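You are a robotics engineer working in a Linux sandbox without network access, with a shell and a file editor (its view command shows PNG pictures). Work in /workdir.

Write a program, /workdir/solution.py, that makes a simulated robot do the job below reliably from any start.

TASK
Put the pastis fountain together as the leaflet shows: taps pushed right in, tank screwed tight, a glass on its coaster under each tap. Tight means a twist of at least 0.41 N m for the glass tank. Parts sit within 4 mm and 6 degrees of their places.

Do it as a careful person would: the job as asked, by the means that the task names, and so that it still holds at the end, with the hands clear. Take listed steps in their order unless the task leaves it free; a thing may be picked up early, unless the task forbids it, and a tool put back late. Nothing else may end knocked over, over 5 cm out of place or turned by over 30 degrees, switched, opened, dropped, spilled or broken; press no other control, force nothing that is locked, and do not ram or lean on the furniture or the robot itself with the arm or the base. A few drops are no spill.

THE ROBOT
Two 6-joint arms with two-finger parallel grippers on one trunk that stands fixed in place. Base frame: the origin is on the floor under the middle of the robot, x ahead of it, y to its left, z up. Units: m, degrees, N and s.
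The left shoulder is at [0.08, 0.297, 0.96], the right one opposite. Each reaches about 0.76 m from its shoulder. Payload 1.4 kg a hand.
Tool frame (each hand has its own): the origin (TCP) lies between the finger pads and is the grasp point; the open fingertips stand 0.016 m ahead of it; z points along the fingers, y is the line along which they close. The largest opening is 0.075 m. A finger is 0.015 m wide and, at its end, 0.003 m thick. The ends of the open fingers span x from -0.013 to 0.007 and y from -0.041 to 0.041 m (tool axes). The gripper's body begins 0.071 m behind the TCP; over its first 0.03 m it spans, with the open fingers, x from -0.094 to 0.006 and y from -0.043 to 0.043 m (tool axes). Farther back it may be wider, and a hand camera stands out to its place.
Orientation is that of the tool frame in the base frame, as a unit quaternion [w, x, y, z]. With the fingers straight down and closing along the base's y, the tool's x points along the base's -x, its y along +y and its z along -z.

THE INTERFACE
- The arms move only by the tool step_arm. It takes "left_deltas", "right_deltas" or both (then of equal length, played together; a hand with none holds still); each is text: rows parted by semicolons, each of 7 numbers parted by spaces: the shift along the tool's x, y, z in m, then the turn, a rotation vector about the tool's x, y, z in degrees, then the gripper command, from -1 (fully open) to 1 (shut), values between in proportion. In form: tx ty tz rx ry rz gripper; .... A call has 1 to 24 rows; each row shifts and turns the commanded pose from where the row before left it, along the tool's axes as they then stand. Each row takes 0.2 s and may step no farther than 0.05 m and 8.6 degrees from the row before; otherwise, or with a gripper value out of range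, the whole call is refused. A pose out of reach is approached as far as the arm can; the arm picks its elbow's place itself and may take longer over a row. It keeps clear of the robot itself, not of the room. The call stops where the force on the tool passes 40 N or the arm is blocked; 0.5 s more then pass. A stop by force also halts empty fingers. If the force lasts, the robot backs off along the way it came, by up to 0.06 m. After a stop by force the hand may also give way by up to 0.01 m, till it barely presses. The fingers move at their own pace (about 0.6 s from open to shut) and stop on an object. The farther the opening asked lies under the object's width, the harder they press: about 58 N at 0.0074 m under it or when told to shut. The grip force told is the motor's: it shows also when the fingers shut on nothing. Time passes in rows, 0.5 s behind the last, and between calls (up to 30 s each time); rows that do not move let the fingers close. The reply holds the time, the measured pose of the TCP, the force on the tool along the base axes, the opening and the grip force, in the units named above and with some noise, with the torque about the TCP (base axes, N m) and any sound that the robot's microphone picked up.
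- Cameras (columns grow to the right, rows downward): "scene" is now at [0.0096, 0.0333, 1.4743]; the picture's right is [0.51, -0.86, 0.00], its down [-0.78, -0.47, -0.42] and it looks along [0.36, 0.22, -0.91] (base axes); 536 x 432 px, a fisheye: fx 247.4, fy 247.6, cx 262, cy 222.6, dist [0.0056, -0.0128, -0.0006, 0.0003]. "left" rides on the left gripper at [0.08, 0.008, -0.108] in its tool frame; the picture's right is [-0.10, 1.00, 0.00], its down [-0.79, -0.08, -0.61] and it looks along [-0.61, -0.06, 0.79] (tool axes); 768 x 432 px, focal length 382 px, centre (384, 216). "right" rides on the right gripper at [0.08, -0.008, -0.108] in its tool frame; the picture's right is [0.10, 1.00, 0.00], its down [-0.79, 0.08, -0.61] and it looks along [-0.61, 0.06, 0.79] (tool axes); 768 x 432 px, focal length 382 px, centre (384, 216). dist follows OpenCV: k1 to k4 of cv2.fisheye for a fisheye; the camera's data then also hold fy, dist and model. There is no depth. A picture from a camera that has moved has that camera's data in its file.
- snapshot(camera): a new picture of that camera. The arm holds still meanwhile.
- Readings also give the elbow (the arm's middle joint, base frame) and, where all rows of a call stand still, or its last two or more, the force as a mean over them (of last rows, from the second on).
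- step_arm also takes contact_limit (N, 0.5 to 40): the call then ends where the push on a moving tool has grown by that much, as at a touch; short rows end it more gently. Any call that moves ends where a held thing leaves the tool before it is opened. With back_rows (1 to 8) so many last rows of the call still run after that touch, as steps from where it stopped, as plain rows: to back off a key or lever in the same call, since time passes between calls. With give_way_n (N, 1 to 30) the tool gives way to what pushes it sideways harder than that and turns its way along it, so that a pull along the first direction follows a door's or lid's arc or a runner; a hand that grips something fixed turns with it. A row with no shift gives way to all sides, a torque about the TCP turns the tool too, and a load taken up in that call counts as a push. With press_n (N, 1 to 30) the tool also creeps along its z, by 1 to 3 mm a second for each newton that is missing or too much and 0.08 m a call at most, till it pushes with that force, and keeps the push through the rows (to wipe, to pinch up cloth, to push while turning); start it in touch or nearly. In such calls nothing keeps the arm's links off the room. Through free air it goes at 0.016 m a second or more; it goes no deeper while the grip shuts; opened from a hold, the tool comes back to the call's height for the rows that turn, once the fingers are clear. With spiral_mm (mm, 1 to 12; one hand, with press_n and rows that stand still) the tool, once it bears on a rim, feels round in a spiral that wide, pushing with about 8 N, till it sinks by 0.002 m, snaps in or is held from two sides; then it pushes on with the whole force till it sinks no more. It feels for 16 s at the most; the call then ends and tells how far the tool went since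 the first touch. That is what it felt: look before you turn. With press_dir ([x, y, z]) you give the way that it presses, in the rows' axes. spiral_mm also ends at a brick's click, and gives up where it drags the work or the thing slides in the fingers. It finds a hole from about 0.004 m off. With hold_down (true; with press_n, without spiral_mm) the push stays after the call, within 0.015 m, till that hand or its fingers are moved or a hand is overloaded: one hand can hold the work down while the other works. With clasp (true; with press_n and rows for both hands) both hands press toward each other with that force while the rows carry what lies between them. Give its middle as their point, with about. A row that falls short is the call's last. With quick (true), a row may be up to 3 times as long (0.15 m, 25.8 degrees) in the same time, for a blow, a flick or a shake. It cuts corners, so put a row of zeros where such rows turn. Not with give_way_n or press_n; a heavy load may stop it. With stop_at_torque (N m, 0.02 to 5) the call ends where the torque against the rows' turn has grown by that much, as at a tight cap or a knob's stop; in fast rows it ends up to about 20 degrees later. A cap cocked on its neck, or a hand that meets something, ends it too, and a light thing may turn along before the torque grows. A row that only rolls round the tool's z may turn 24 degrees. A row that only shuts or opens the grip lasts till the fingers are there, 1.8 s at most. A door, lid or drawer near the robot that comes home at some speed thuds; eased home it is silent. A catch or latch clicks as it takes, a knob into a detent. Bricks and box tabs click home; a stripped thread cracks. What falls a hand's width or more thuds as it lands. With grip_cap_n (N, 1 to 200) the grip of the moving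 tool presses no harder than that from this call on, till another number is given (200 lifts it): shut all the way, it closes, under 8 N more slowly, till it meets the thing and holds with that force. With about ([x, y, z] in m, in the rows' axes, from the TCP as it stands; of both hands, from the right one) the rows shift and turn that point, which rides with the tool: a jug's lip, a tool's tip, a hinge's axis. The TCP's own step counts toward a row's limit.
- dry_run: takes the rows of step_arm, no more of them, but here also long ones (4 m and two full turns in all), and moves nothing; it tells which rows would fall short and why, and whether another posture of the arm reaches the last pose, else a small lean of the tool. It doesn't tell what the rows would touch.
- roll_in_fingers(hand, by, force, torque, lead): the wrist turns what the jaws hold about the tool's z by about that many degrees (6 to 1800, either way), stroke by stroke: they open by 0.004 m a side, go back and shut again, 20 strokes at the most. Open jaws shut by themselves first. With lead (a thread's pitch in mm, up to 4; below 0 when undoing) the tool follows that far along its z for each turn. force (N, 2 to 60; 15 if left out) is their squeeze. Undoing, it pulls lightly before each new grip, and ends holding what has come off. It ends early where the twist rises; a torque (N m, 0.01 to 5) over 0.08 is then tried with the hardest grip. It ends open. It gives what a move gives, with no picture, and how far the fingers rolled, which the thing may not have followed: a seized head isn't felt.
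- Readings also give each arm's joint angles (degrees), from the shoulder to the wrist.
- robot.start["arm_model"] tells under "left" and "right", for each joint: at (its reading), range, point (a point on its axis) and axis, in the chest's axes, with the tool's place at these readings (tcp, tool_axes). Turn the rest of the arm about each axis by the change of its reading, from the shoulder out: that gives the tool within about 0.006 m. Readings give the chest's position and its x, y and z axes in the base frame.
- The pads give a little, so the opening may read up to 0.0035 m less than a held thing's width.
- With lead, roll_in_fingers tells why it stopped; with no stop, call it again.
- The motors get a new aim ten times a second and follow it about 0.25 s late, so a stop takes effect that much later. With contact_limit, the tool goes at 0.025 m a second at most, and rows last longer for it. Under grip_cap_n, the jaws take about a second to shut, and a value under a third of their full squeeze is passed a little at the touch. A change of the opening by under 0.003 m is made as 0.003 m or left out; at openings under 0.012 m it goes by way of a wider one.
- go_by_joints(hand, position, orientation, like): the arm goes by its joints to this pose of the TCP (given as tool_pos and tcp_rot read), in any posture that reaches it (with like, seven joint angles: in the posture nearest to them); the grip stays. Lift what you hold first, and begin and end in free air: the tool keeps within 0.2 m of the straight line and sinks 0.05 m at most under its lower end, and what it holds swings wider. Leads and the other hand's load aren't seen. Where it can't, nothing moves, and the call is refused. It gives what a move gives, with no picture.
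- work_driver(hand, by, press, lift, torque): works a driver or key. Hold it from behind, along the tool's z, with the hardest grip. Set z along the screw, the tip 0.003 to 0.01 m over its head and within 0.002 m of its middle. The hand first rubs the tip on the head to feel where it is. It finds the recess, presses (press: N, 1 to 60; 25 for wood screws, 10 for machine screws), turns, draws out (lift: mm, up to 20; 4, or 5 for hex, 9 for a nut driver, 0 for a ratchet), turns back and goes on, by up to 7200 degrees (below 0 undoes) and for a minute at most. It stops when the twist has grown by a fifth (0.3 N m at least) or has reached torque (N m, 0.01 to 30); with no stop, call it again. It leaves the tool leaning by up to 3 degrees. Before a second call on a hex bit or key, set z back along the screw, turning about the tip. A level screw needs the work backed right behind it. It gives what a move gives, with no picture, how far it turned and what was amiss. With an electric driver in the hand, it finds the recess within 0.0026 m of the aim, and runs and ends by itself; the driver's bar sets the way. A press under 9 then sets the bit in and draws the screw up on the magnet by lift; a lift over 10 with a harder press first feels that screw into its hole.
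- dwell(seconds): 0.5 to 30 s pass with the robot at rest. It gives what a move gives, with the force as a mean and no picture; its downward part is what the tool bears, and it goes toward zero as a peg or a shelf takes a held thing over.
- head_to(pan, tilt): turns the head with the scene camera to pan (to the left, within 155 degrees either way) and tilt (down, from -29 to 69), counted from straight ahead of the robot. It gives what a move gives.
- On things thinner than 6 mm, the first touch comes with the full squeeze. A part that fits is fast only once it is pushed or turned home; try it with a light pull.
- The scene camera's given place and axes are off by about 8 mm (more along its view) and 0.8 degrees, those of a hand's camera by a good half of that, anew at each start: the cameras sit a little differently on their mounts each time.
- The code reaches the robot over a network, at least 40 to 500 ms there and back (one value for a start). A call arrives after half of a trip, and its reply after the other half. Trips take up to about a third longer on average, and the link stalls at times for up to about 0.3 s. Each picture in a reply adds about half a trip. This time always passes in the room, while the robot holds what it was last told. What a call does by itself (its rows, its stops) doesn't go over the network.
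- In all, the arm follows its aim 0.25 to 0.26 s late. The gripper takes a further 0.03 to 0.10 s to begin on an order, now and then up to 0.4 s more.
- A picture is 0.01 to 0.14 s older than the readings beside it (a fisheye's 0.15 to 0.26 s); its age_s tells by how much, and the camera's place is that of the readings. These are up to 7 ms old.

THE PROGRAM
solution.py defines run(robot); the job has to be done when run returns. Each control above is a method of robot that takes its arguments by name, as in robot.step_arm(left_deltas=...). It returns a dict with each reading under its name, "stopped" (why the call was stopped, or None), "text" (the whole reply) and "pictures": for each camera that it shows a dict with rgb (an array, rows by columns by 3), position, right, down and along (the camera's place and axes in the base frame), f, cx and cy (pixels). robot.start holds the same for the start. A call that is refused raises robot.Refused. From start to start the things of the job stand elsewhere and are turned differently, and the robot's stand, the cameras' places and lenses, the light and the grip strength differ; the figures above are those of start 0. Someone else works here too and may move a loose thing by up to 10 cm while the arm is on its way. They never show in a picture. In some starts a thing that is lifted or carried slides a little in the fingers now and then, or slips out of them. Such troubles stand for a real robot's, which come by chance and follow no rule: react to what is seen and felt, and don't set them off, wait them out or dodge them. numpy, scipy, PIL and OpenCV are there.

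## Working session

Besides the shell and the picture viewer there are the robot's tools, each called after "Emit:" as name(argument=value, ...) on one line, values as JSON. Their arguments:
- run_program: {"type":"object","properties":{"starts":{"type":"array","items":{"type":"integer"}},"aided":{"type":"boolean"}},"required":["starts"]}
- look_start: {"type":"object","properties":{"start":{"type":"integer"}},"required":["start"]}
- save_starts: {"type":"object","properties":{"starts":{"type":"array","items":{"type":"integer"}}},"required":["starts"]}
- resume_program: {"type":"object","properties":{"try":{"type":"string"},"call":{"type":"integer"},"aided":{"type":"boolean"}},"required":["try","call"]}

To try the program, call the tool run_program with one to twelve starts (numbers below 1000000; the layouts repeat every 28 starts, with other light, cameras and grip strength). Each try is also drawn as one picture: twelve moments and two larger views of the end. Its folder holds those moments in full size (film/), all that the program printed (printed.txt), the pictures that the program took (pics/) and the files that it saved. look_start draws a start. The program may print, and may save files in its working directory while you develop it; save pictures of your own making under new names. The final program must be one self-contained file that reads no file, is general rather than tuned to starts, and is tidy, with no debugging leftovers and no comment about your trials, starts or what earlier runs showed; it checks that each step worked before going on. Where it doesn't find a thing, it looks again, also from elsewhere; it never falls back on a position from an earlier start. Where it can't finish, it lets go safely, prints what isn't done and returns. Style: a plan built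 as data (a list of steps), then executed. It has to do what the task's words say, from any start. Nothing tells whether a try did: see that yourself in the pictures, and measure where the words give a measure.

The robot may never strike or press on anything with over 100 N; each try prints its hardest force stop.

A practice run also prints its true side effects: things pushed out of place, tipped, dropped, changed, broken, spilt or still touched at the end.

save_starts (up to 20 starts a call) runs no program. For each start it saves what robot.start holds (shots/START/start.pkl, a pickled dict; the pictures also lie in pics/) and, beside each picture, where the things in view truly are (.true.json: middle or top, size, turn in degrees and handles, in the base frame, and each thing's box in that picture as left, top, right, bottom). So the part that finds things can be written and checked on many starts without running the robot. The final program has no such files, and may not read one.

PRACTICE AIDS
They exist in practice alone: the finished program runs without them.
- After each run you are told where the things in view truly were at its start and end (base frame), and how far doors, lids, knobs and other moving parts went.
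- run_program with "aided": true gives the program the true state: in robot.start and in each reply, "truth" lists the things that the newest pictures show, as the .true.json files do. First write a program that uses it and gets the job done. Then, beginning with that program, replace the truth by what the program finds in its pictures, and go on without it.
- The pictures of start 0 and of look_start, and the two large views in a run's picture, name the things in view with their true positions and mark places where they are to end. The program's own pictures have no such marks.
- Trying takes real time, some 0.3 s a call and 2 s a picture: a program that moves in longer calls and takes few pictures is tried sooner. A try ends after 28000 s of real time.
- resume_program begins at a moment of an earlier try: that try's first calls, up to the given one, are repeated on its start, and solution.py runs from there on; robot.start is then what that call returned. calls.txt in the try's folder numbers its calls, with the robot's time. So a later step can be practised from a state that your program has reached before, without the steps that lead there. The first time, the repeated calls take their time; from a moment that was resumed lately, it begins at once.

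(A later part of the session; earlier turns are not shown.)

View /workdir/dev/m0.png

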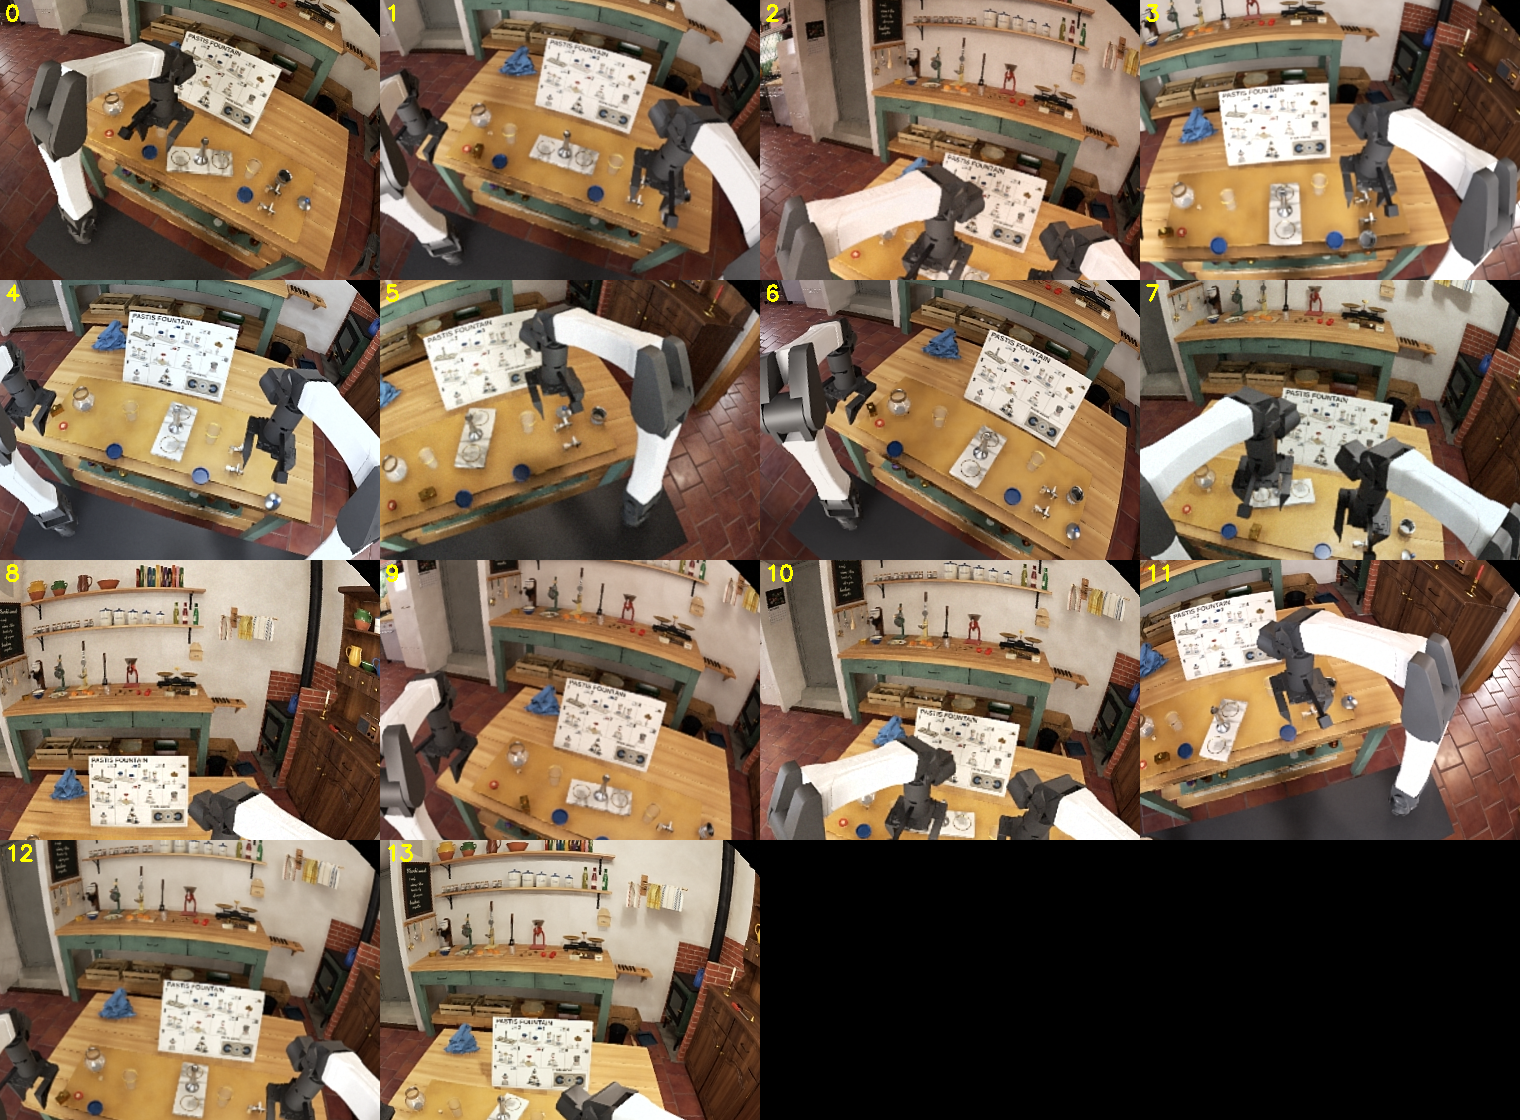

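```bash
cd /workdir; cat > solution.py <<'E'
import numpy as np, os, pickle, time, sys
from scipy.spatial.transform import Rotation as Rot
def Rq(q): return Rot.from_quat([q[1],q[2],q[3],q[0]]).as_matrix()
DOWN=np.diag([-1.,1,-1])
def Rz(a): return Rot.from_euler('z',a,degrees=True).as_matrix()
def Ry(a): return Rot.from_euler('y',a,degrees=True).as_matrix()
def run(robot):
    print(os.getcwd(), os.listdir('.'), os.path.exists('/workdir/dev'), sys.version, os.cpu_count())
    st={'r':robot.start}
    def pose(h):
        r=st['r']; return np.array(r[h+'_tool_pos']),Rq(r[h+'_tcp_rot'])
    def move(h,p,R,g=-1):
        p0,R0=pose(h); p=np.array(p,float)
        rv=Rot.from_matrix(R0.T@R).as_rotvec()
        n=int(max(np.ceil(np.linalg.norm(p-p0)/0.03),np.ceil(np.degrees(np.linalg.norm(rv))/7),1))
        rows=[];Rc=R0
        for i in range(n):
            t=Rc.T@(p-p0)/n; rows.append(' '.join(f'{v:.5f}' for v in [*t,*np.degrees(rv/n),g])); Rc=Rc@Rot.from_rotvec(rv/n).as_matrix()
        for i in range(0,n,24):
            r=robot.step_arm(**{h+'_deltas':';'.join(rows[i:i+24])}); st['r']=r
        p1,R1=pose(h)
        print('move',h,p,'err',np.round(p1-p,4),np.round(Rot.from_matrix(R1@R.T).as_rotvec(degrees=True),2),r['stopped'],list(r['pictures']),r['clock'])
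        return r
    def snap(c):
        r=robot.snapshot(camera=c); st['r']={**st['r'],**r}; return r
    r=move('left',[0.5,0.16,1.02],Ry(-50)@DOWN); print(r['text'])
    r=snap('left'); print(r['text']); print(r.keys())
    move('left',[0.62,0.26,1.02],Ry(-60)@DOWN); snap('left')
    move('left',[0.62,0.08,1.02],Ry(-60)@DOWN); snap('left')
    move('left',[0.62,0.08,0.94],Ry(-55)@DOWN); snap('left')
    move('left',[0.62,0.26,0.94],Ry(-55)@DOWN); snap('left')
    move('left',[0.62,0.26,1.1],Ry(-60)@DOWN); snap('left')
    move('left',[0.62,0.08,1.1],Ry(-60)@DOWN); snap('left')
    move('left',[0.48,0.16,0.93],Ry(-10)@DOWN); snap('left')
    move('left',[0.48,0.45,0.88],DOWN); snap('left')
    move('left',[0.51,0.45,0.82],DOWN); snap('left')
    move('right',[0.47,-0.13,0.83],DOWN); snap('right')
    move('right',[0.55,-0.2,0.84],DOWN); snap('right')
    r=robot.head_to(pan=15,tilt=60); print(r['text'], list(r['pictures']))
    r=robot.dry_run(left_deltas='0.5 0 0 0 0 0 -1; 0 0 0 0 0 170 -1'); print(r)
    for k in range(4):
        r=robot.step_arm(left_deltas='0 0 0 0 0 0 -1'); print(r['left_tool_pos'],r['clock'])
    open('hello.txt','w').write('x')
E
```

```text
(no output)
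```

Emit:
run_program(starts=[0], aided=true)

```text
start 0: the program ran to its end; ended at 30 s after 30 calls; force stops 0; side effects: none; picture: runs/004_start0/film.png
truly, at the start (base frame, m): fountain foot middle [0.497, 0.157, 0.811], turned -63.0 degrees; blue coaster middle [0.436, 0.332, 0.749], turned -89.0 degrees; blue coaster middle [0.459, -0.039, 0.749], turned 127.0 degrees; pastis glass middle [0.535, 0.341, 0.779], turned -89.0 degrees; pastis glass middle [0.543, -0.023, 0.779], turned -89.0 degrees; tap block middle [0.511, 0.451, 0.762], turned -11.0 degrees; little tap middle [0.445, -0.128, 0.771], turned -89.0 degrees; little tap middle [0.525, -0.126, 0.771], turned -89.0 degrees; rubber seal middle [0.432, 0.517, 0.754], turned -89.0 degrees; ice sieve middle [0.593, -0.142, 0.763], turned -18.0 degrees; fountain lid middle [0.554, -0.256, 0.763], turned 66.0 degrees; glass tank middle [0.536, 0.57, 0.792], turned 116.0 degrees; yellow parts board middle [0.554, 0.16, 0.749], turned -89.0 degrees
truly, at the end (base frame, m): fountain foot middle [0.497, 0.157, 0.811], turned -63.0 degrees; blue coaster middle [0.436, 0.332, 0.749], turned -89.0 degrees; blue coaster middle [0.459, -0.039, 0.749], turned 127.0 degrees; pastis glass middle [0.535, 0.341, 0.779], turned -89.0 degrees; pastis glass middle [0.543, -0.023, 0.779], turned -89.0 degrees; tap block middle [0.511, 0.451, 0.762], turned -11.0 degrees; little tap middle [0.445, -0.128, 0.771], turned -89.0 degrees; little tap middle [0.525, -0.126, 0.771], turned -89.0 degrees; rubber seal middle [0.432, 0.517, 0.754], turned -89.0 degrees; ice sieve middle [0.593, -0.142, 0.763], turned -18.0 degrees; fountain lid middle [0.554, -0.256, 0.763], turned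 66.0 degrees; glass tank middle [0.536, 0.57, 0.792], turned 116.0 degrees; yellow parts board middle [0.554, 0.16, 0.749], turned -89.0 degrees; pastis fountain leaflet middle [0.855, 0.245, 0.863], turned -93.0 degrees
fall short: row 1, 2 (row 1: the arm would meet the robot's body; short by 0.164 m and 0.0 degrees; no clear posture reaches the last pose from here)", 'left hand would fall short': "row 1, 2 (row 1: the arm would meet the robot's body; short by 0.164 m and 0.0 degrees; no clear posture reaches the last pose from here)", 'truth': [{'name': 'fountain foot', 'centre': [0.497, 0.157, 0.811], 'size': [0.236, 0.104, 0.139], 'yaw': -63.0, 'tilt': 0, 'foot_top_z': [0.742, 0.881]}, {'name': 'blue coaster', 'centre': [0.436, 0.332, 0.749], 'size': [0.058, 0.058, 0.014], 'yaw': -89.0, 'tilt': 0, 'foot_top_z': [0.742, 0.756]}, {'name': 'blue coaster', 'centre': [0.459, -0.039, 0.749], 'size': [0.058, 0.058, 0.014], 'yaw': 127.0, 'tilt': 0, 'foot_top_z': [0.742, 0.756]}, {'name': 'pastis glass', 'centre': [0.535, 0.341, 0.779], 'size': [0.056, 0.056, 0.074], 'yaw': -89.0, 'tilt': 0, 'foot_top_z': [0.742, 0.816]}, {'name': 'pastis glass', 'centre': [0.543, -0.023, 0.779], 'size': [0.056, 0.056, 0.074], 'yaw': -89.0, 'tilt': 0, 'foot_top_z': [0.742, 0.816]}, {'name': 'tap block', 'centre': [0.511, 0.451, 0.762], 'size': [0.056, 0.031, 0.04], 'yaw': -11.0, 'tilt': 0, 'foot_top_z': [0.742, 0.782]}, {'name': 'little tap', 'centre': [0.445, -0.128, 0.771], 'size': [0.065, 0.026, 0.044], 'yaw': -89.0, 'tilt': 0, 'foot_top_z': [0.749, 0.793]}, {'name': 'little tap', 'centre': [0.525, -0.126, 0.771], 'size': [0.065, 0.026, 0.044], 'yaw': -89.0, 'tilt': 0, 'foot_top_z': [0.749, 0.793]}, {'name': 'rubber seal', 'centre': [0.432, 0.517, 0.754], 'size': [0.037, 0.037, 0.005], 'yaw':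 -89.0, 'tilt': 0, 'foot_top_z': [0.752, 0.757]}, {'name': 'ice sieve', 'centre': [0.593, -0.142, 0.763], 'size': [0.057, 0.057, 0.043], 'yaw': -18.0, 'tilt': 0, 'foot_top_z': [0.742, 0.785]}, {'name': 'fountain lid', 'centre': [0.554, -0.256, 0.763], 'size': [0.059, 0.059, 0.042], 'yaw': 66.0, 'tilt': 0, 'foot_top_z': [0.742, 0.784]}, {'name': 'glass tank', 'centre': [0.536, 0.57, 0.792], 'size': [0.094, 0.094, 0.1], 'yaw': 116.0, 'tilt': 0, 'foot_top_z': [0.742, 0.842]}, {'name': 'yellow parts board', 'centre': [0.554, 0.16, 0.749], 'size': [0.88, 0.33, 0.039], 'yaw': -89.0, 'tilt': 0, 'foot_top_z': [0.73, 0.769]}, {'name': 'pastis fountain leaflet', 'centre': [0.855, 0.245, 0.863], 'size': [0.42, 0.193, 0.265], 'yaw': -93.0, 'tilt': 0, 'foot_top_z': [0.73, 0.995]}], 'pictures': {}}
[0.5074, 0.4532, 0.8218] 27.4
[0.5075, 0.4532, 0.8218] 28.2
[0.5075, 0.4531, 0.8218] 28.9
[0.5075, 0.4531, 0.8218] 29.8
```

```bash
cd /workdir/runs/004_start0; ls -R . | head -80; cut -c1-400 printed.txt; cat calls.txt | cut -c1-200 | head
```

```text
.:
calls.txt
film
film.png
hello.txt
pics
printed.txt
solution.py

./film:
00_0s.png
01_0s.png
02_6s.png
03_6s.png
04_12s.png
05_12s.png
06_19s.png
07_19s.png
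08_25s.png
09_25s.png
10_30s.png
11_30s.png

./pics:
000_left.json
000_left.png
000_right.json
000_right.png
000_scene.json
000_scene.png
002_left.json
002_left.png
004_left.json
004_left.png
007_left.json
007_left.png
009_left.json
009_left.png
011_left.json
011_left.png
014_left.json
014_left.png
016_left.json
016_left.png
018_left.json
018_left.png
021_left.json
021_left.png
023_left.json
023_left.png
025_right.json
025_right.png
028_right.json
028_right.png
/workdir/runs/004_start0 ['.link', 'solution.py', 'printed.txt', 'pics'] True 3.13.15 (main, Aug  5 2026, 12:25:43) [GCC 15.3.0] 2
move left [0.5  0.16 1.02] err [ 0.0002  0.0015 -0.0009] [-0.41  0.87  0.06] None [] 2.2
clock: 2.2
left_tool_pos: [0.5002, 0.1615, 1.0191]
left_tcp_rot: [0.416, -0.002, 0.91, -0.003]
left_force: [-0.7, 1.7, -0.6]
left_wrist_torque: [-0.02, 0.0, -0.03]
left_gripper_width: 0.0751
left_finger_force: 0.0
left_joint angles: [21.9, 9.5, 0.0, 96.3, 27.2, 106.3, 15.1]
left_elbow: [0.1192, 0.2761, 1.2201]
right_tool_pos: [0.2827, -0.4311, 0.9667]
right_tcp_rot: [-0.004, 0.002, 1.0, -0.007]
right_force: [-0.5, 0.3, -0.2]
right_wrist_torque: [0.0, 0.01, 0.01]
right_gripper_width: 0.0751
right_finger_force: 0.1
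right_joint angles: [-25.7, 5.6, 0.0, 101.8, 72.7, 90.9, -25.5]
right_elbow: [0.1011, -0.3199, 1.2231]
left joints allow a turn about the tool's z of: [130.0, -100.0]
chest position: [-0.0, -0.0001, 0.96]
chest axes: [[1.0, 0.0, 0.0], [0.0, 1.0, 0.0], [0.0, 0.0, 1.0]]
head pan, tilt: [30.9, 65.2]
taken
dict_keys(['stopped', 'text', 'taken', 'truth', 'pictures'])
move left [0.62 0.26 1.02] err [-0.0049 -0.0029  0.004 ] [ 0.45 -0.16  0.13] None [] 4.2
move left [0.62 0.08 1.02] err [0.003  0.0026 0.004 ] [-0.07 -1.08 -0.57] None [] 6.1
move left [0.62 0.08 0.94] err [ 0.0015 -0.0005  0.0045] [ 0.25 -0.28  0.26] None [] 7.5
move left [0.62 0.26 0.94] err [-0.002  -0.0011 -0.0177] [-0.06  1.92  0.36] None [] 9.6
move left [0.62 0.26 1.1 ] err [-0.0003 -0.0003 -0.0024] [-0.4  -0.26 -0.23] None [] 11.6
move left [0.62 0.08 1.1 ] err [-0.0035  0.003   0.0132] [-0.23 -1.49 -0.53] None [] 13.6
move left [0.48 0.16 0.93] err [ 0.002  -0.0038  0.0043] [ 0.29 -0.91  0.6 ] None [] 16.1
move left [0.48 0.45 0.88] err [-0.0041  0.0034 -0.0022] [0.46 0.8  0.23] None [] 18.9
move left [0.51 0.45 0.82] err [-0.0028  0.0035  0.0018] [ 0.23  0.69 -0.23] None [] 20.2
move right [ 0.47 -0.13  0.83] err [ 0.0009 -0.0019  0.0052] [-0.11 -0.46  0.11] None [] 23.6
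move right [ 0.55 -0.2   0.84] err [-0.0243  0.0206 -0.005 ] [ 0.   -0.23 -0.23] None [] 25.1
clock: 26.5
left_tool_pos: [0.5074, 0.4532, 0.8218]
left_tcp_rot: [-0.006, 0.003, 1.0, 0.002]
left_force: [-3.3, -1.0, 0.2]
left_wrist_torque: [0.0, 0.05, -0.06]
left_gripper_width: 0.0751
left_finger_force: 0.1
left_joint angles: [-17.2, 68.0, 0.0, 35.1, 77.4, 90.4, -17.5]
left_elbow: [0.313, 0.3779, 1.059]
right_tool_pos: [0.5263, -0.1792, 0.8358]
right_tcp_rot: [0.003, 0.002, 1.0, 0.0]
right_force: [-1.7, 0.0, -0.1]
right_wrist_torque: [-0.07, 0.0, 0.0]
right_gripper_width: 0.0751
right_finger_force: 0.1
right_joint angles: [13.3, 75.7, 0.0, 16.4, 87.6, 90.1, 13.5]
right_elbow: [0.328, -0.236, 1.025]
chest position: [-0.0, -0.0001, 0.96]
chest axes: [[1.0, 0.0, 0.0], [0.0, 1.0, 0.0], [0.0, 0.0, 1.0]]
head pan, tilt: [15.0, 60.0] []
{'stopped': None, 'text': "left hand would fall short: row 1, 2 (row 1: the arm would meet the robot's body; short by 0.164 m and 0.0 degrees; no clear posture reaches the last pose from here)", 'left hand would fall short': "row 1, 2 (row 1: the arm would meet the robot's body; short by 0.164 m and 0.0 degrees; no clear posture reaches the last pose from here)", 'truth': [{'name': 'fountain foot'
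[0.5074, 0.4532, 0.8218] 27.4
[0.5075, 0.4532, 0.8218] 28.2
[0.5075, 0.4531, 0.8218] 28.9
[0.5075, 0.4531, 0.8218] 29.8
1 2.2 s step_arm
2 2.3 s snapshot
3 4.2 s step_arm
4 4.3 s snapshot
5 6.1 s step_arm
6 6.2 s snapshot
7 7.5 s step_arm
8 7.6 s snapshot
9 9.6 s step_arm
10 9.7 s snapshot
```

View /workdir/runs/004_start0/film.png

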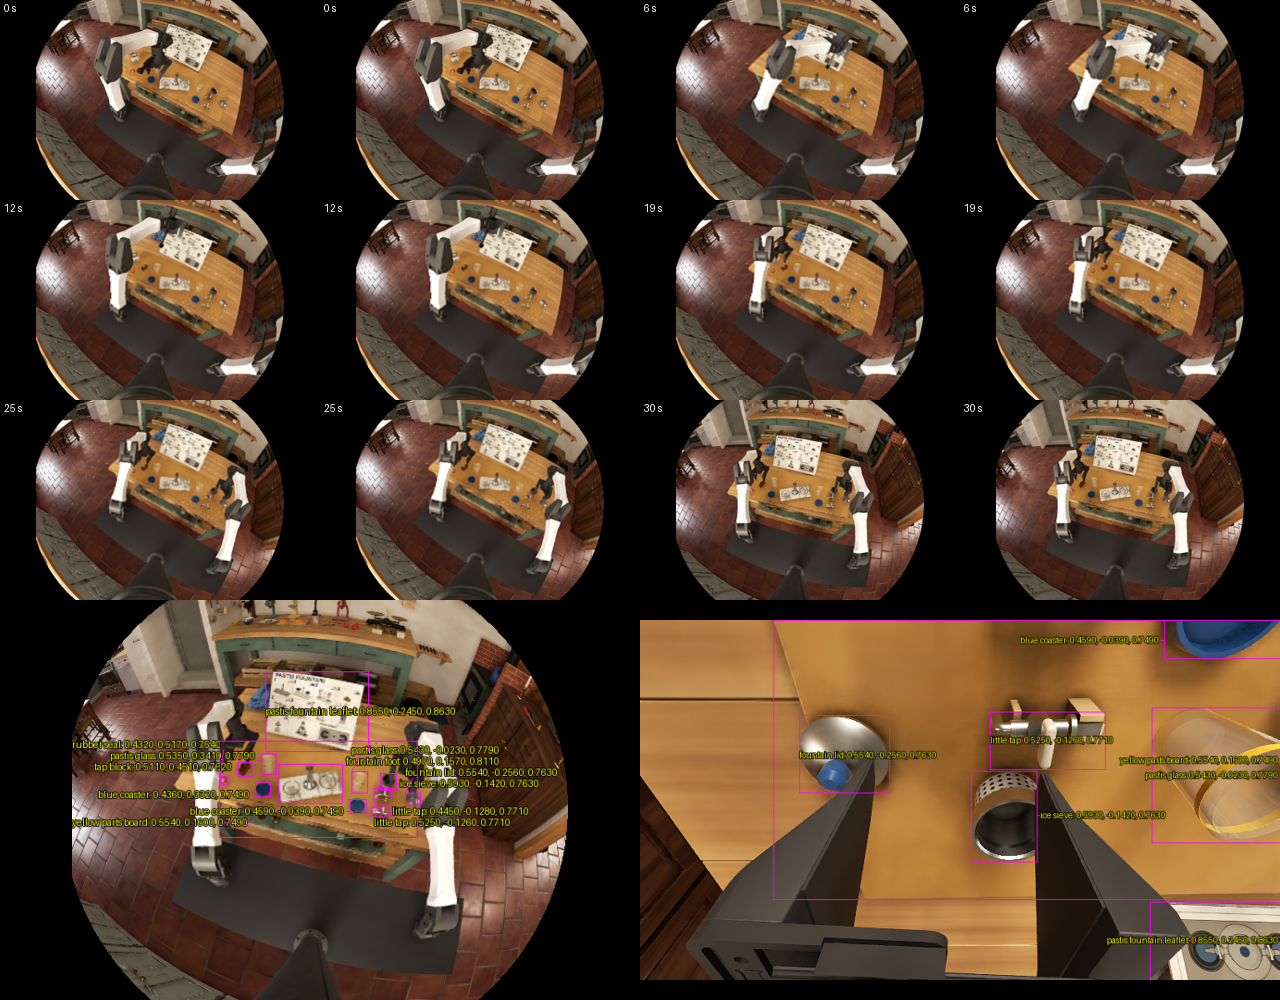

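```bash
cd /workdir; cat > dev/mm.py <<'E'
import sys,cv2,numpy as np
# usage: mm.py out cols scale rot files...
out,cols,sc,rot=sys.argv[1],int(sys.argv[2]),float(sys.argv[3]),int(sys.argv[4])
ims=[]
for f in sys.argv[5:]:
    im=cv2.imread(f)
    if rot: im=im[::-1,::-1].copy()
    if im.shape[1]!=768: 
        c=np.zeros((432,768,3),np.uint8); h,w=min(432,im.shape[0]),min(768,im.shape[1]); c[:h,:w]=im[:h,:w]; im=c
    im=cv2.resize(im,None,fx=sc,fy=sc,interpolation=cv2.INTER_CUBIC if sc>1 else cv2.INTER_AREA)
    cv2.putText(im,f.split('/')[-1][:-4],(5,18),0,0.55,(0,255,255),2)
    ims.append(im)
while len(ims)%cols: ims.append(np.zeros_like(ims[0]))
cv2.imwrite(out,np.vstack([np.hstack(ims[i:i+cols]) for i in range(0,len(ims),cols)]))
E
P=runs/004_start0/pics; python3 dev/mm.py dev/a.png 2 1 1 $P/002_left.png $P/004_left.png $P/007_left.png $P/009_left.png $P/011_left.png $P/014_left.png
```

```text
(no output)
```

View /workdir/dev/a.png

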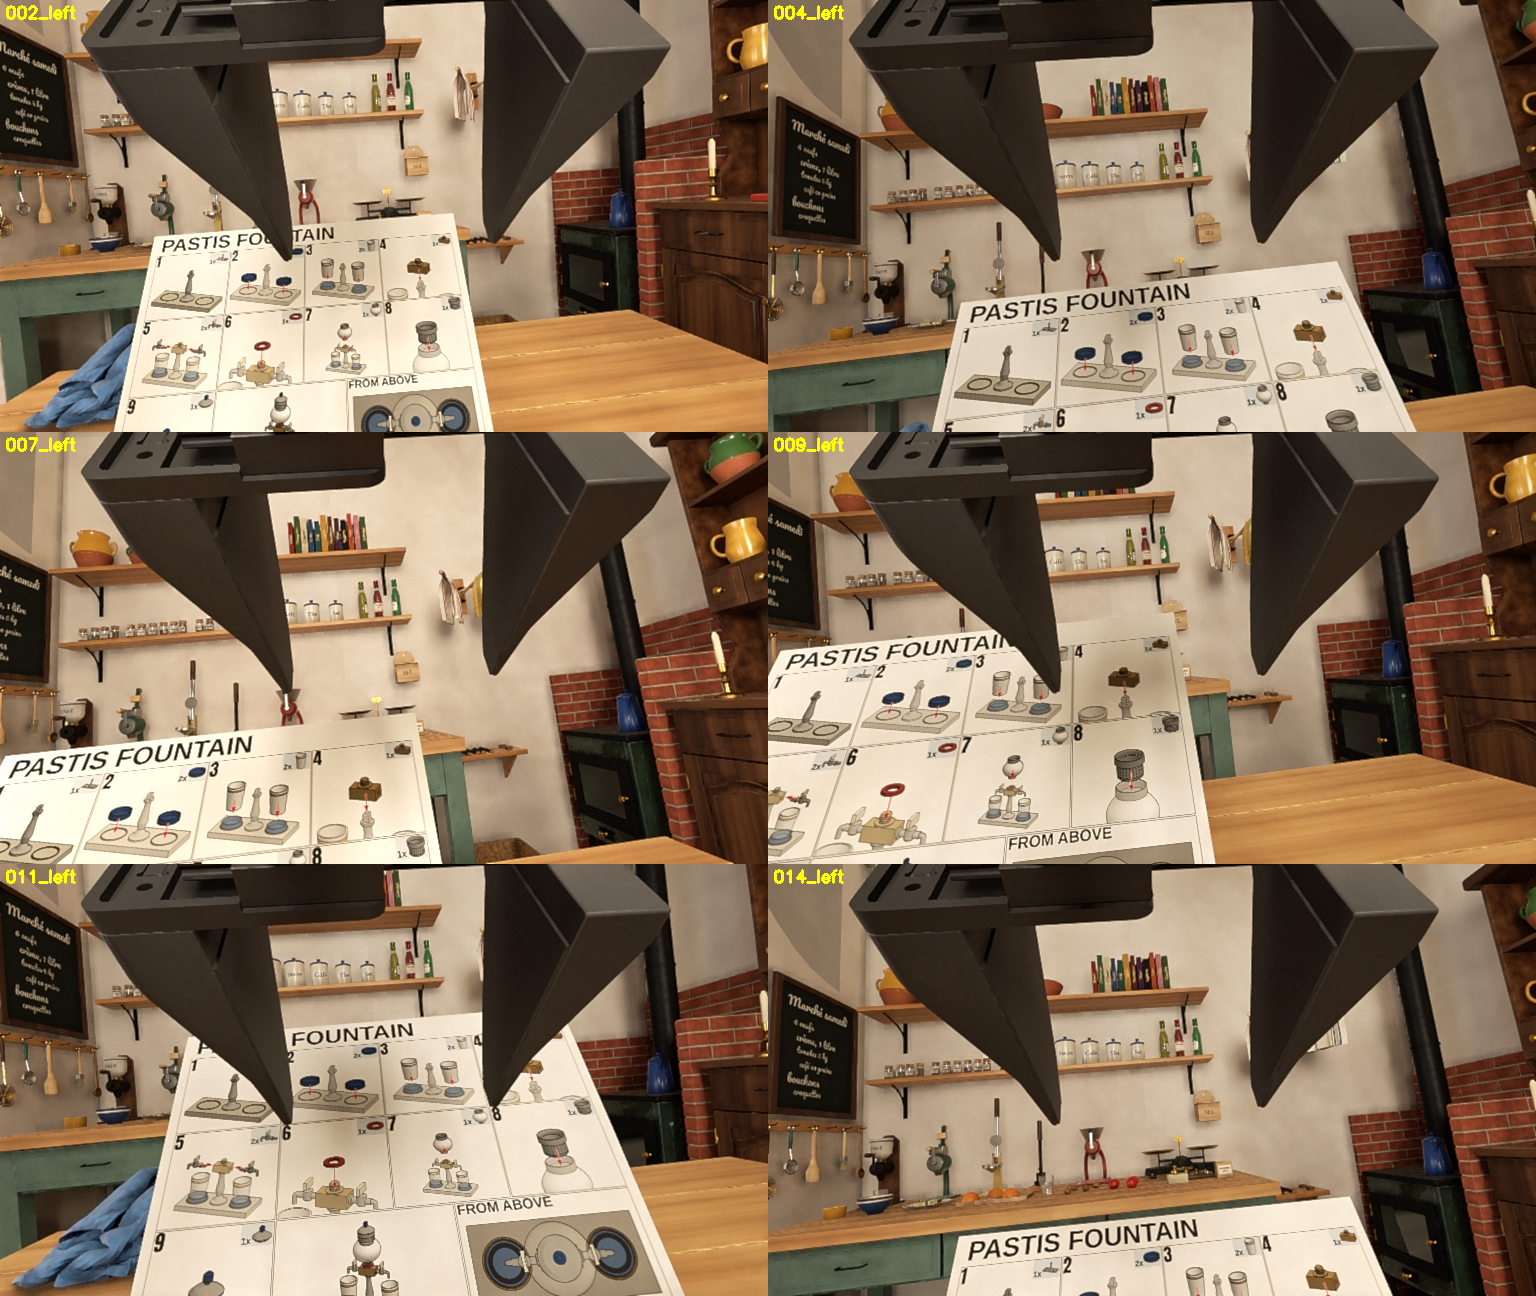

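```bash
cd /workdir; P=runs/004_start0/pics; python3 dev/mm.py dev/a.png 2 1 1 $P/018_left.png $P/021_left.png $P/023_left.png $P/025_right.png $P/028_right.png $P/000_left.png; cat $P/023_left.json; ls -la runs/004_start0/.link
```

```text
{"position": [0.4283, 0.4603, 0.9304], "right": [0.0997, 0.995, 0.0015], "down": [0.7946, -0.0804, 0.6019], "along": [0.599, -0.0588, -0.7986], "f": 382.2, "cx": 384.0, "cy": 216.0, "age_s": 0.076}ls: cannot access 'runs/004_start0/.link': No such file or directory
```

View /workdir/dev/a.png

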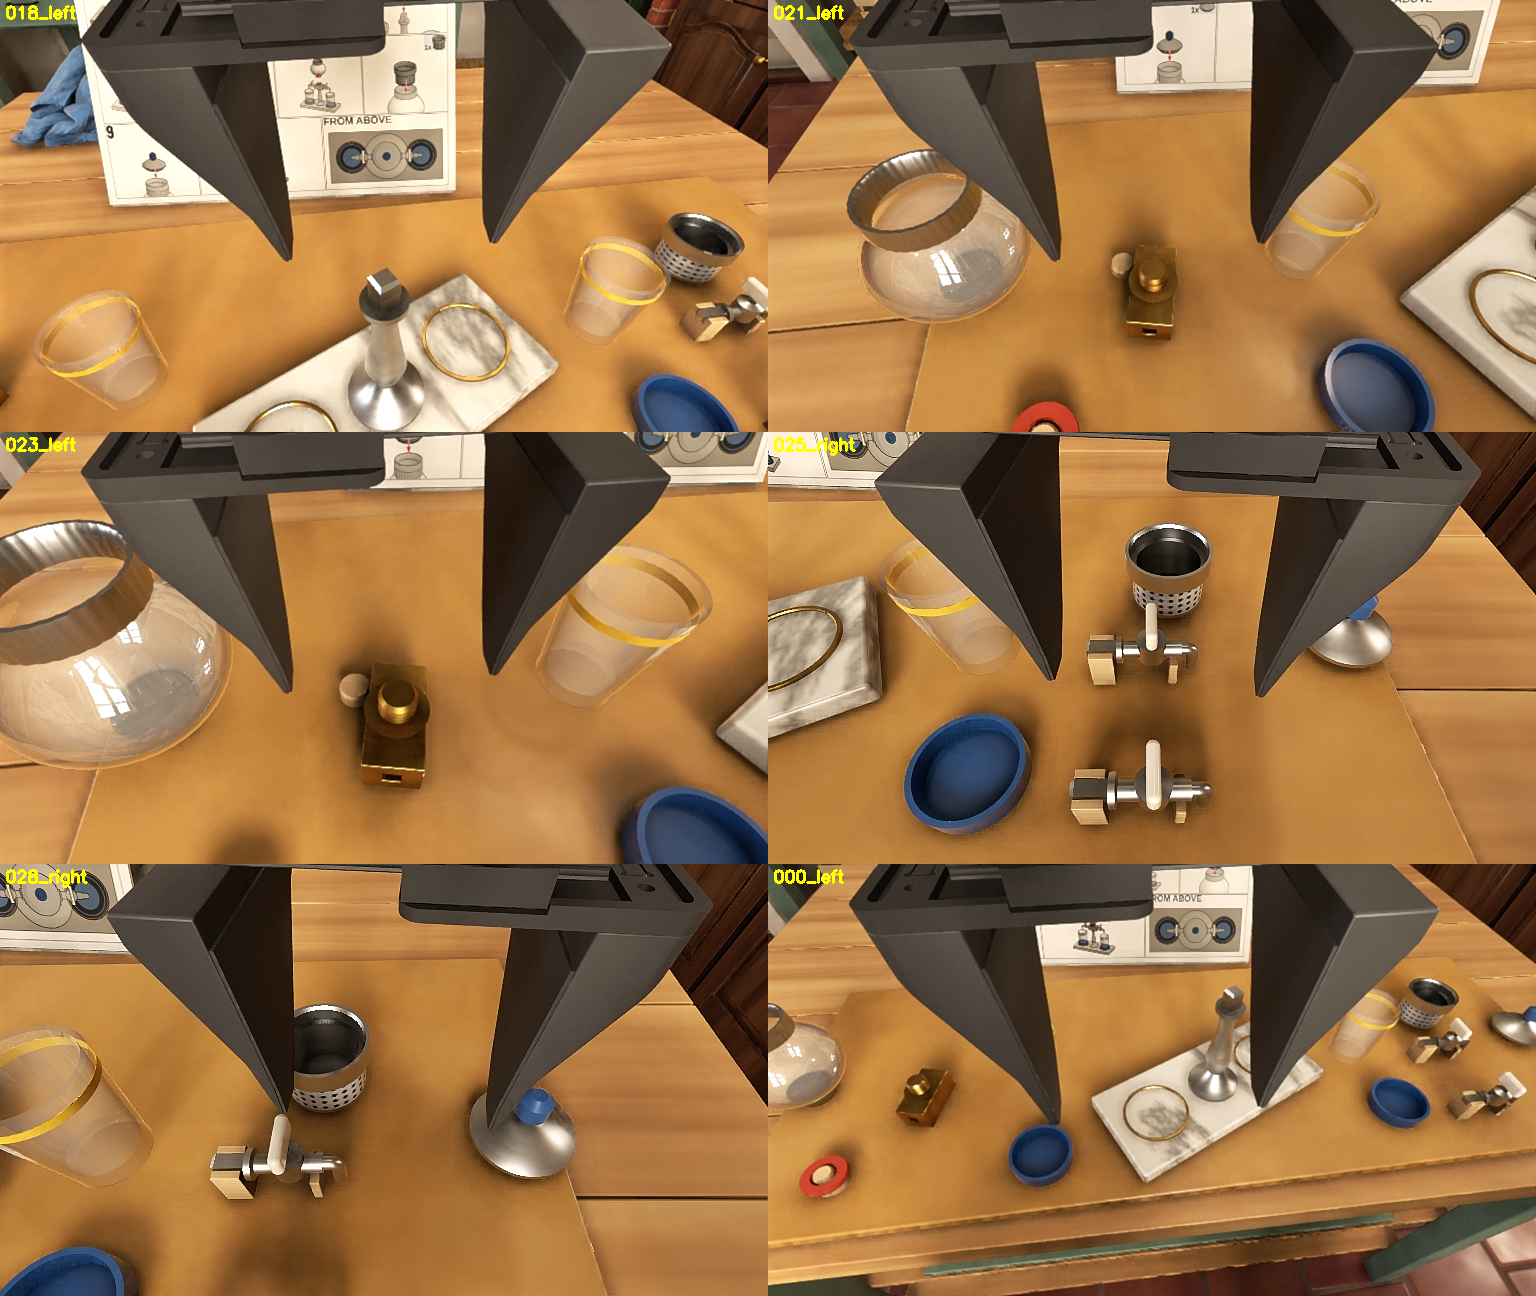

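```bash
cd /workdir; which gcc cc g++; pip list 2>/dev/null | head -30; cat > dev/kin0.py <<'E'
import pickle,numpy as np
from scipy.spatial.transform import Rotation as Rot
np.set_printoptions(precision=4,suppress=True,linewidth=160)
def canon(m,ref):
    at=np.array(m['at']);P=np.array(m['point']);A=np.array(m['axis'])
    R=np.eye(3);t=np.zeros(3);out=[]
    for i in range(7):
        if i==2: continue
        p=R@P[i]+t;a=R@A[i]/np.linalg.norm(A[i]);out.append((p,a))
        Ri=Rot.from_rotvec(a*np.radians(ref[i]-at[i])).as_matrix()
        R=Ri@R;t=Ri@(t-p)+p
    return out,R@np.array(m['tcp'])+t,R@np.array(m['tool_axes']).T
for s in [0,7,22]:
    d=pickle.load(open(f'shots/{s}/start.pkl','rb'))
    for h in['left','right']:
        print(s,h,d[h+'_tool_pos'],d[h+'_tcp_rot'],d[h+'_joint angles'],d['chest position'])
        o,p,R=canon(d['arm_model'][h],[0,0,0,90,0,90,0])
        if s!=7:
          for a in o: print('   ',*a)
        print('   tcp',p,R.T.ravel())
    print({c:(p['f'],p['cx'],p['cy']) for c,p in d['pictures'].items()})
E
python3 dev/kin0.py
```

```text
0 left [0.3394, 0.2438, 0.9695] [0.002, 0.0, 1.0, -0.004] [9.7, 12.1, 0.0, 93.6, 74.1, 89.6, 9.7] [-0.0, -0.0001, 0.96]
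    [ 0.06    0.3    -0.0409] [ 0.  0. -1.]
    [ 0.08  0.3  -0.  ] [0. 1. 0.]
    [0.08  0.3   0.264] [0. 1. 0.]
    [0.325  0.2999 0.324 ] [0. 1. 0.]
    [0.399  0.3    0.3635] [-0.  0.  1.]
    [0.4343 0.3    0.324 ] [-1.      0.0001  0.    ]
   tcp [0.5652 0.3    0.28  ] [-0.      0.0001 -1.      0.0001  1.      0.0001  1.     -0.0001 -0.    ]
0 right [0.2827, -0.4311, 0.9668] [-0.003, 0.002, 1.0, -0.006] [-25.7, 5.6, 0.0, 101.8, 72.7, 90.8, -25.5] [-0.0, -0.0001, 0.96]
    [ 0.06   -0.3    -0.0409] [0. 0. 1.]
    [ 0.08 -0.3   0.  ] [-0.0001  1.      0.    ]
    [ 0.08  -0.3    0.264] [-0.0001  1.      0.    ]
    [ 0.325  -0.2999  0.324 ] [-0.0001  1.      0.    ]
    [ 0.399  -0.3     0.3635] [-0. -0. -1.]
    [ 0.4343 -0.3     0.324 ] [1. 0. 0.]
   tcp [ 0.5653 -0.3     0.28  ] [-0.     -0.     -1.      0.0001  1.     -0.      1.      0.      0.    ]
{'scene': (247.4, 262.0, 222.6), 'right': (382.2, 384.0, 216.0), 'left': (382.2, 384.0, 216.0)}
7 left [0.2882, 0.1704, 1.0196] [0.004, 0.001, 1.0, 0.001] [25.6, 6.7, 0.0, 88.4, 84.6, 90.3, 25.5] [0.0003, 0.0002, 0.96]
   tcp [0.5654 0.3    0.28  ] [ 0.     -0.     -1.     -0.      1.     -0.0001  1.      0.0001  0.    ]
7 right [0.2682, -0.0572, 0.9688] [0.003, -0.003, 1.0, 0.0] [44.1, 16.9, 0.0, 87.5, 75.2, 90.3, 43.8] [0.0003, 0.0002, 0.96]
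   tcp [ 0.5653 -0.3     0.28  ] [ 0.0001 -0.0001 -1.     -0.      1.     -0.0001  1.      0.0001  0.0001]
{'scene': (247.4, 262.0, 222.6), 'right': (382.2, 384.0, 216.0), 'left': (382.2, 384.0, 216.0)}
22 left [0.2482, 0.4818, 1.027] [0.001, -0.003, 1.0, 0.007] [-37.8, 5.3, 0.0, 88.2, 85.9, 90.6, -37.5] [0.0001, 0.0, 0.96]
    [ 0.06    0.3    -0.0409] [ 0.  0. -1.]
    [0.08 0.3  0.  ] [-0.0001  1.      0.    ]
    [0.08  0.3   0.264] [-0.0001  1.      0.    ]
    [0.325 0.3   0.324] [-0.0001  1.      0.    ]
    [0.3989 0.3    0.3636] [0. 0. 1.]
    [0.4343 0.3001 0.3241] [-1.     -0.0001  0.    ]
   tcp [0.5653 0.3    0.2801] [-0.     -0.0001 -1.     -0.0001  1.     -0.      1.      0.0001 -0.    ]
22 right [0.2777, -0.4462, 0.9683] [-0.002, 0.004, 1.0, -0.009] [-28.7, 5.9, 0.0, 101.1, 72.7, 90.9, -28.2] [0.0001, 0.0, 0.96]
    [ 0.06   -0.3    -0.0409] [0. 0. 1.]
    [ 0.08 -0.3   0.  ] [-0.  1.  0.]
    [ 0.08  -0.3    0.264] [-0.  1.  0.]
    [ 0.325 -0.3    0.324] [-0.  1.  0.]
    [ 0.3989 -0.3     0.3636] [ 0.0002  0.     -1.    ]
    [ 0.4343 -0.3     0.324 ] [1.     0.     0.0001]
   tcp [ 0.5653 -0.3     0.28  ] [ 0.0001 -0.     -1.     -0.0001  1.     -0.0001  1.      0.      0.0001]
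{'scene': (247.4, 262.0, 222.6), 'right': (382.2, 384.0, 216.0), 'left': (382.2, 384.0, 216.0)}which: no gcc in (/usr/local/sbin:/usr/local/bin:/usr/sbin:/usr/bin:/sbin:/bin)
which: no cc in (/usr/local/sbin:/usr/local/bin:/usr/sbin:/usr/bin:/sbin:/bin)
which: no g++ in (/usr/local/sbin:/usr/local/bin:/usr/sbin:/usr/bin:/sbin:/bin)
```

```bash
cd /workdir; cat > dev/lib0.py <<'E'
import numpy as np, pickle, time
from scipy.spatial.transform import Rotation as Rot
np.set_printoptions(precision=4,suppress=True,linewidth=170)
def Rq(q): return Rot.from_quat([q[1],q[2],q[3],q[0]]).as_matrix()
DOWN=np.diag([-1.,1,-1])
def Rz(a): return Rot.from_euler('z',a,degrees=True).as_matrix()
def Ry(a): return Rot.from_euler('y',a,degrees=True).as_matrix()
def Rx(a): return Rot.from_euler('x',a,degrees=True).as_matrix()
def T(R=np.eye(3),p=(0,0,0)):
    M=np.eye(4);M[:3,:3]=R;M[:3,3]=p;return M
def tool(p,az=0,tilt=0,roll=0): return T(Rz(az)@Ry(-tilt)@DOWN@Rz(roll),p)
LO=np.array([-148,-88,2,-88,2,-118.]);HI=np.array([173,118,175,88,178,118.])
L2=np.hypot(.245,.06);A2=np.degrees(np.arctan2(.06,.245))
def ik(h,M):
    s=1 if h=='left' else -1
    x,z=M[:3,0],M[:3,2]
    W=M[:3,3]-.044*x-.1663*z-np.array([.06,.3*s,.96])
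    az=np.degrees(np.arctan2(W[1],W[0]));B=Rz(-az)
    W=B@W;Rl=B@M[:3,:3];zl=Rl[:,2]
    pitch=np.degrees(np.arctan2(-zl[2],zl[0]));yaw=np.degrees(np.arcsin(np.clip(zl[1],-1,1)))
    r=W[0]-.02-.074*np.cos(np.radians(pitch));e=W[2]+.074*np.sin(np.radians(pitch))
    d=np.hypot(r,e);c=(d*d-.264**2-L2**2)/(2*.264*L2)
    if abs(c)>1: return None
    b=np.arccos(c);j2=np.degrees(np.arctan2(r,e)-np.arctan2(L2*np.sin(b),.264+L2*np.cos(b)))
    j3=np.degrees(b)+A2;j4=pitch+90-j2-j3
    R0=Ry(pitch)@Rz(yaw)@np.array([[0,0,1],[0,1,0],[-1,0,0.]])
    D=R0.T@Rl;roll=np.degrees(np.arctan2(D[1,0],D[0,0]))
    return np.array([-s*az,j2,j3,j4,90+s*yaw,-s*roll])
def margin(h,M):
    q=ik(h,M)
    return -99 if q is None else float(min((q-LO).min(),(HI-q).min(),q[2]-A2-8))
class Bot:
    def __init__(s,robot):
        s.robot=robot;s.r=dict(robot.start);s.log=[('start',{},robot.start)];s.g={'left':-1,'right':-1}
        s.cmd={h:s.pose(h) for h in('left','right')}
    def call(s,name,**k):
        r=getattr(s.robot,name)(**k);s.r.update({a:b for a,b in r.items() if a!='pictures'})
        s.log.append((name,k,{**s.r,'pictures':r['pictures']}));return r
    def pose(s,h): return T(Rq(s.r[h+'_tcp_rot']),s.r[h+'_tool_pos'])
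    def move(s,h,M,g=None,v=0.03,w=7,frm=None,quiet=False,**k):
        if g is not None: s.g[h]=g
        M0=s.pose(h) if frm is None else frm
        R0=M0[:3,:3];dp=M[:3,3]-M0[:3,3]
        rv=Rot.from_matrix(R0.T@M[:3,:3]).as_rotvec()
        n=int(max(np.ceil(np.linalg.norm(dp)/v),np.ceil(np.degrees(np.linalg.norm(rv))/w),1))
        rows=[];Rc=R0
        for i in range(n):
            rows.append(' '.join(f'{x:.6f}' for x in [*(Rc.T@dp/n),*np.degrees(rv/n),s.g[h]]));Rc=Rc@Rot.from_rotvec(rv/n).as_matrix()
        for i in range(0,n,24):
            r=s.call('step_arm',**{h+'_deltas':';'.join(rows[i:i+24])},**k)
            if r['stopped']: break
        P=s.pose(h)
        if not quiet: print(len(s.log)-1,'move',h,M[:3,3],'err',(P[:3,3]-M[:3,3])*1000,np.round(Rot.from_matrix(P[:3,:3]@M[:3,:3].T).as_rotvec(degrees=True),2),'F',s.r[h+'_force'],r['stopped'],'m%.0f'%margin(h,M))
        return r
    def snap(s,c): return s.call('snapshot',camera=c)['pictures'][c]
    def save(s): pickle.dump(s.log,open('log.pkl','wb'))
E
cat > dev/t1.py <<'E'
import sys;sys.path.insert(0,'/workdir/dev')
from lib0 import *
for s in [0,7,22]:
    d=pickle.load(open(f'/workdir/shots/{s}/start.pkl','rb'))
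    for h in ['left','right']:
        print(ik(h,T(Rq(d[h+'_tcp_rot']),d[h+'_tool_pos'])),d[h+'_joint angles'])
print(ik('left',T(Rq([0.416, -0.002, 0.91, -0.003]),[0.5002, 0.1615, 1.0191])))
for z in [0.75,0.78,0.82,0.88,0.92,1.0,1.05]:
    o=[]
    for t in [-20,-10,0,10,20,30,40,50,60,75,90]:
        rs=[r for r in np.arange(.1,.8,.005) if margin('left',tool([.06+r,.3,z],0,t))>3]
        o.append(f'{t}:{min(rs):.2f}-{max(rs):.3f}' if rs else f'{t}:-')
    print(z,*o)
E
python3 dev/t1.py
```

```text
[ 9.6487 11.9958 93.643  74.0584 89.5865  9.6498] [9.7, 12.1, 0.0, 93.6, 74.1, 89.6, 9.7]
[-25.7779   5.5568 101.8265  72.6288  90.7686 -25.5486] [-25.7, 5.6, 0.0, 101.8, 72.7, 90.8, -25.5]
[25.6415  6.6626 88.4272 84.5462 90.3013 25.526 ] [25.6, 6.7, 0.0, 88.4, 84.6, 90.3, 25.5]
[44.0565 16.9584 87.5202 75.2736 90.2383 43.7122] [44.1, 16.9, 0.0, 87.5, 75.2, 90.3, 43.8]
[-37.7807   5.2905  88.3104  85.8188  90.5655 -37.4398] [-37.8, 5.3, 0.0, 88.2, 85.9, 90.6, -37.5]
[-28.686    5.842  101.1531  72.715   91.0159 -28.2302] [-28.7, 5.9, 0.0, 101.1, 72.7, 90.9, -28.2]
[ 21.846    9.4865  96.2755  27.1677 106.1344  15.0328]
0.75 -20:0.10-0.400 -10:0.10-0.445 0:0.10-0.485 10:0.12-0.530 20:0.16-0.570 30:0.20-0.615 40:0.24-0.650 50:0.28-0.685 60:0.34-0.715 75:0.48-0.740 90:0.60-0.745
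0.78 -20:0.10-0.395 -10:0.10-0.445 0:0.10-0.485 10:0.10-0.525 20:0.14-0.570 30:0.19-0.610 40:0.24-0.650 50:0.28-0.685 60:0.31-0.715 75:0.46-0.745 90:0.59-0.755
0.82 -20:0.10-0.375 -10:0.10-0.430 0:0.10-0.475 10:0.10-0.520 20:0.10-0.560 30:0.15-0.605 40:0.21-0.645 50:0.27-0.685 60:0.31-0.715 75:0.41-0.750 90:0.57-0.765
0.88 -20:0.10-0.335 -10:0.10-0.400 0:0.10-0.455 10:0.10-0.505 20:0.10-0.545 30:0.10-0.590 40:0.11-0.635 50:0.16-0.675 60:0.27-0.710 75:0.34-0.750 90:0.52-0.770
0.92 -20:0.10-0.285 -10:0.10-0.365 0:0.10-0.430 10:0.10-0.485 20:0.10-0.530 30:0.10-0.575 40:0.10-0.620 50:0.14-0.665 60:0.18-0.705 75:0.32-0.750 90:0.45-0.770
1.0 -20:- -10:- 0:0.12-0.330 10:0.10-0.425 20:0.10-0.490 30:0.10-0.535 40:0.10-0.585 50:0.10-0.635 60:0.13-0.680 75:0.20-0.730 90:0.32-0.765
1.05 -20:- -10:- 0:- 10:0.19-0.330 20:0.13-0.440 30:0.10-0.500 40:0.10-0.555 50:0.10-0.605 60:0.13-0.655 75:0.17-0.715 90:0.23-0.755
```

```bash
cd /workdir; cat > dev/crop.py <<'E'
import sys,cv2,numpy as np
# crop.py out rot cols size  file:x:y:half ...   (x,y in the displayed orientation)
out,rot,cols,size=sys.argv[1],int(sys.argv[2]),int(sys.argv[3]),int(sys.argv[4])
ims=[]
for a in sys.argv[5:]:
    f,x,y,h=a.split(':');x,y,h=int(x),int(y),int(h)
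    im=cv2.imread(f)
    if rot: im=im[::-1,::-1]
    im=cv2.copyMakeBorder(im,h,h,h,h,0)[y:y+2*h,x:x+2*h]
    im=cv2.resize(im,(size,size),interpolation=cv2.INTER_CUBIC);cv2.putText(im,f.split('/')[-1][:-4],(5,15),0,0.45,(0,255,255),1)
    ims.append(im)
while len(ims)%cols: ims.append(np.zeros_like(ims[0]))
cv2.imwrite(out,np.vstack([np.hstack(ims[i:i+cols]) for i in range(0,len(ims),cols)]))
E
P=runs/004_start0/pics; python3 dev/crop.py dev/a.png 1 3 480 $P/007_left.png:365:360:60 $P/011_left.png:215:310:60 $P/011_left.png:335:312:60 $P/009_left.png:245:355:55 $P/011_left.png:365:385:50 $P/011_left.png:560:390:95
```

```text
(no output)
```

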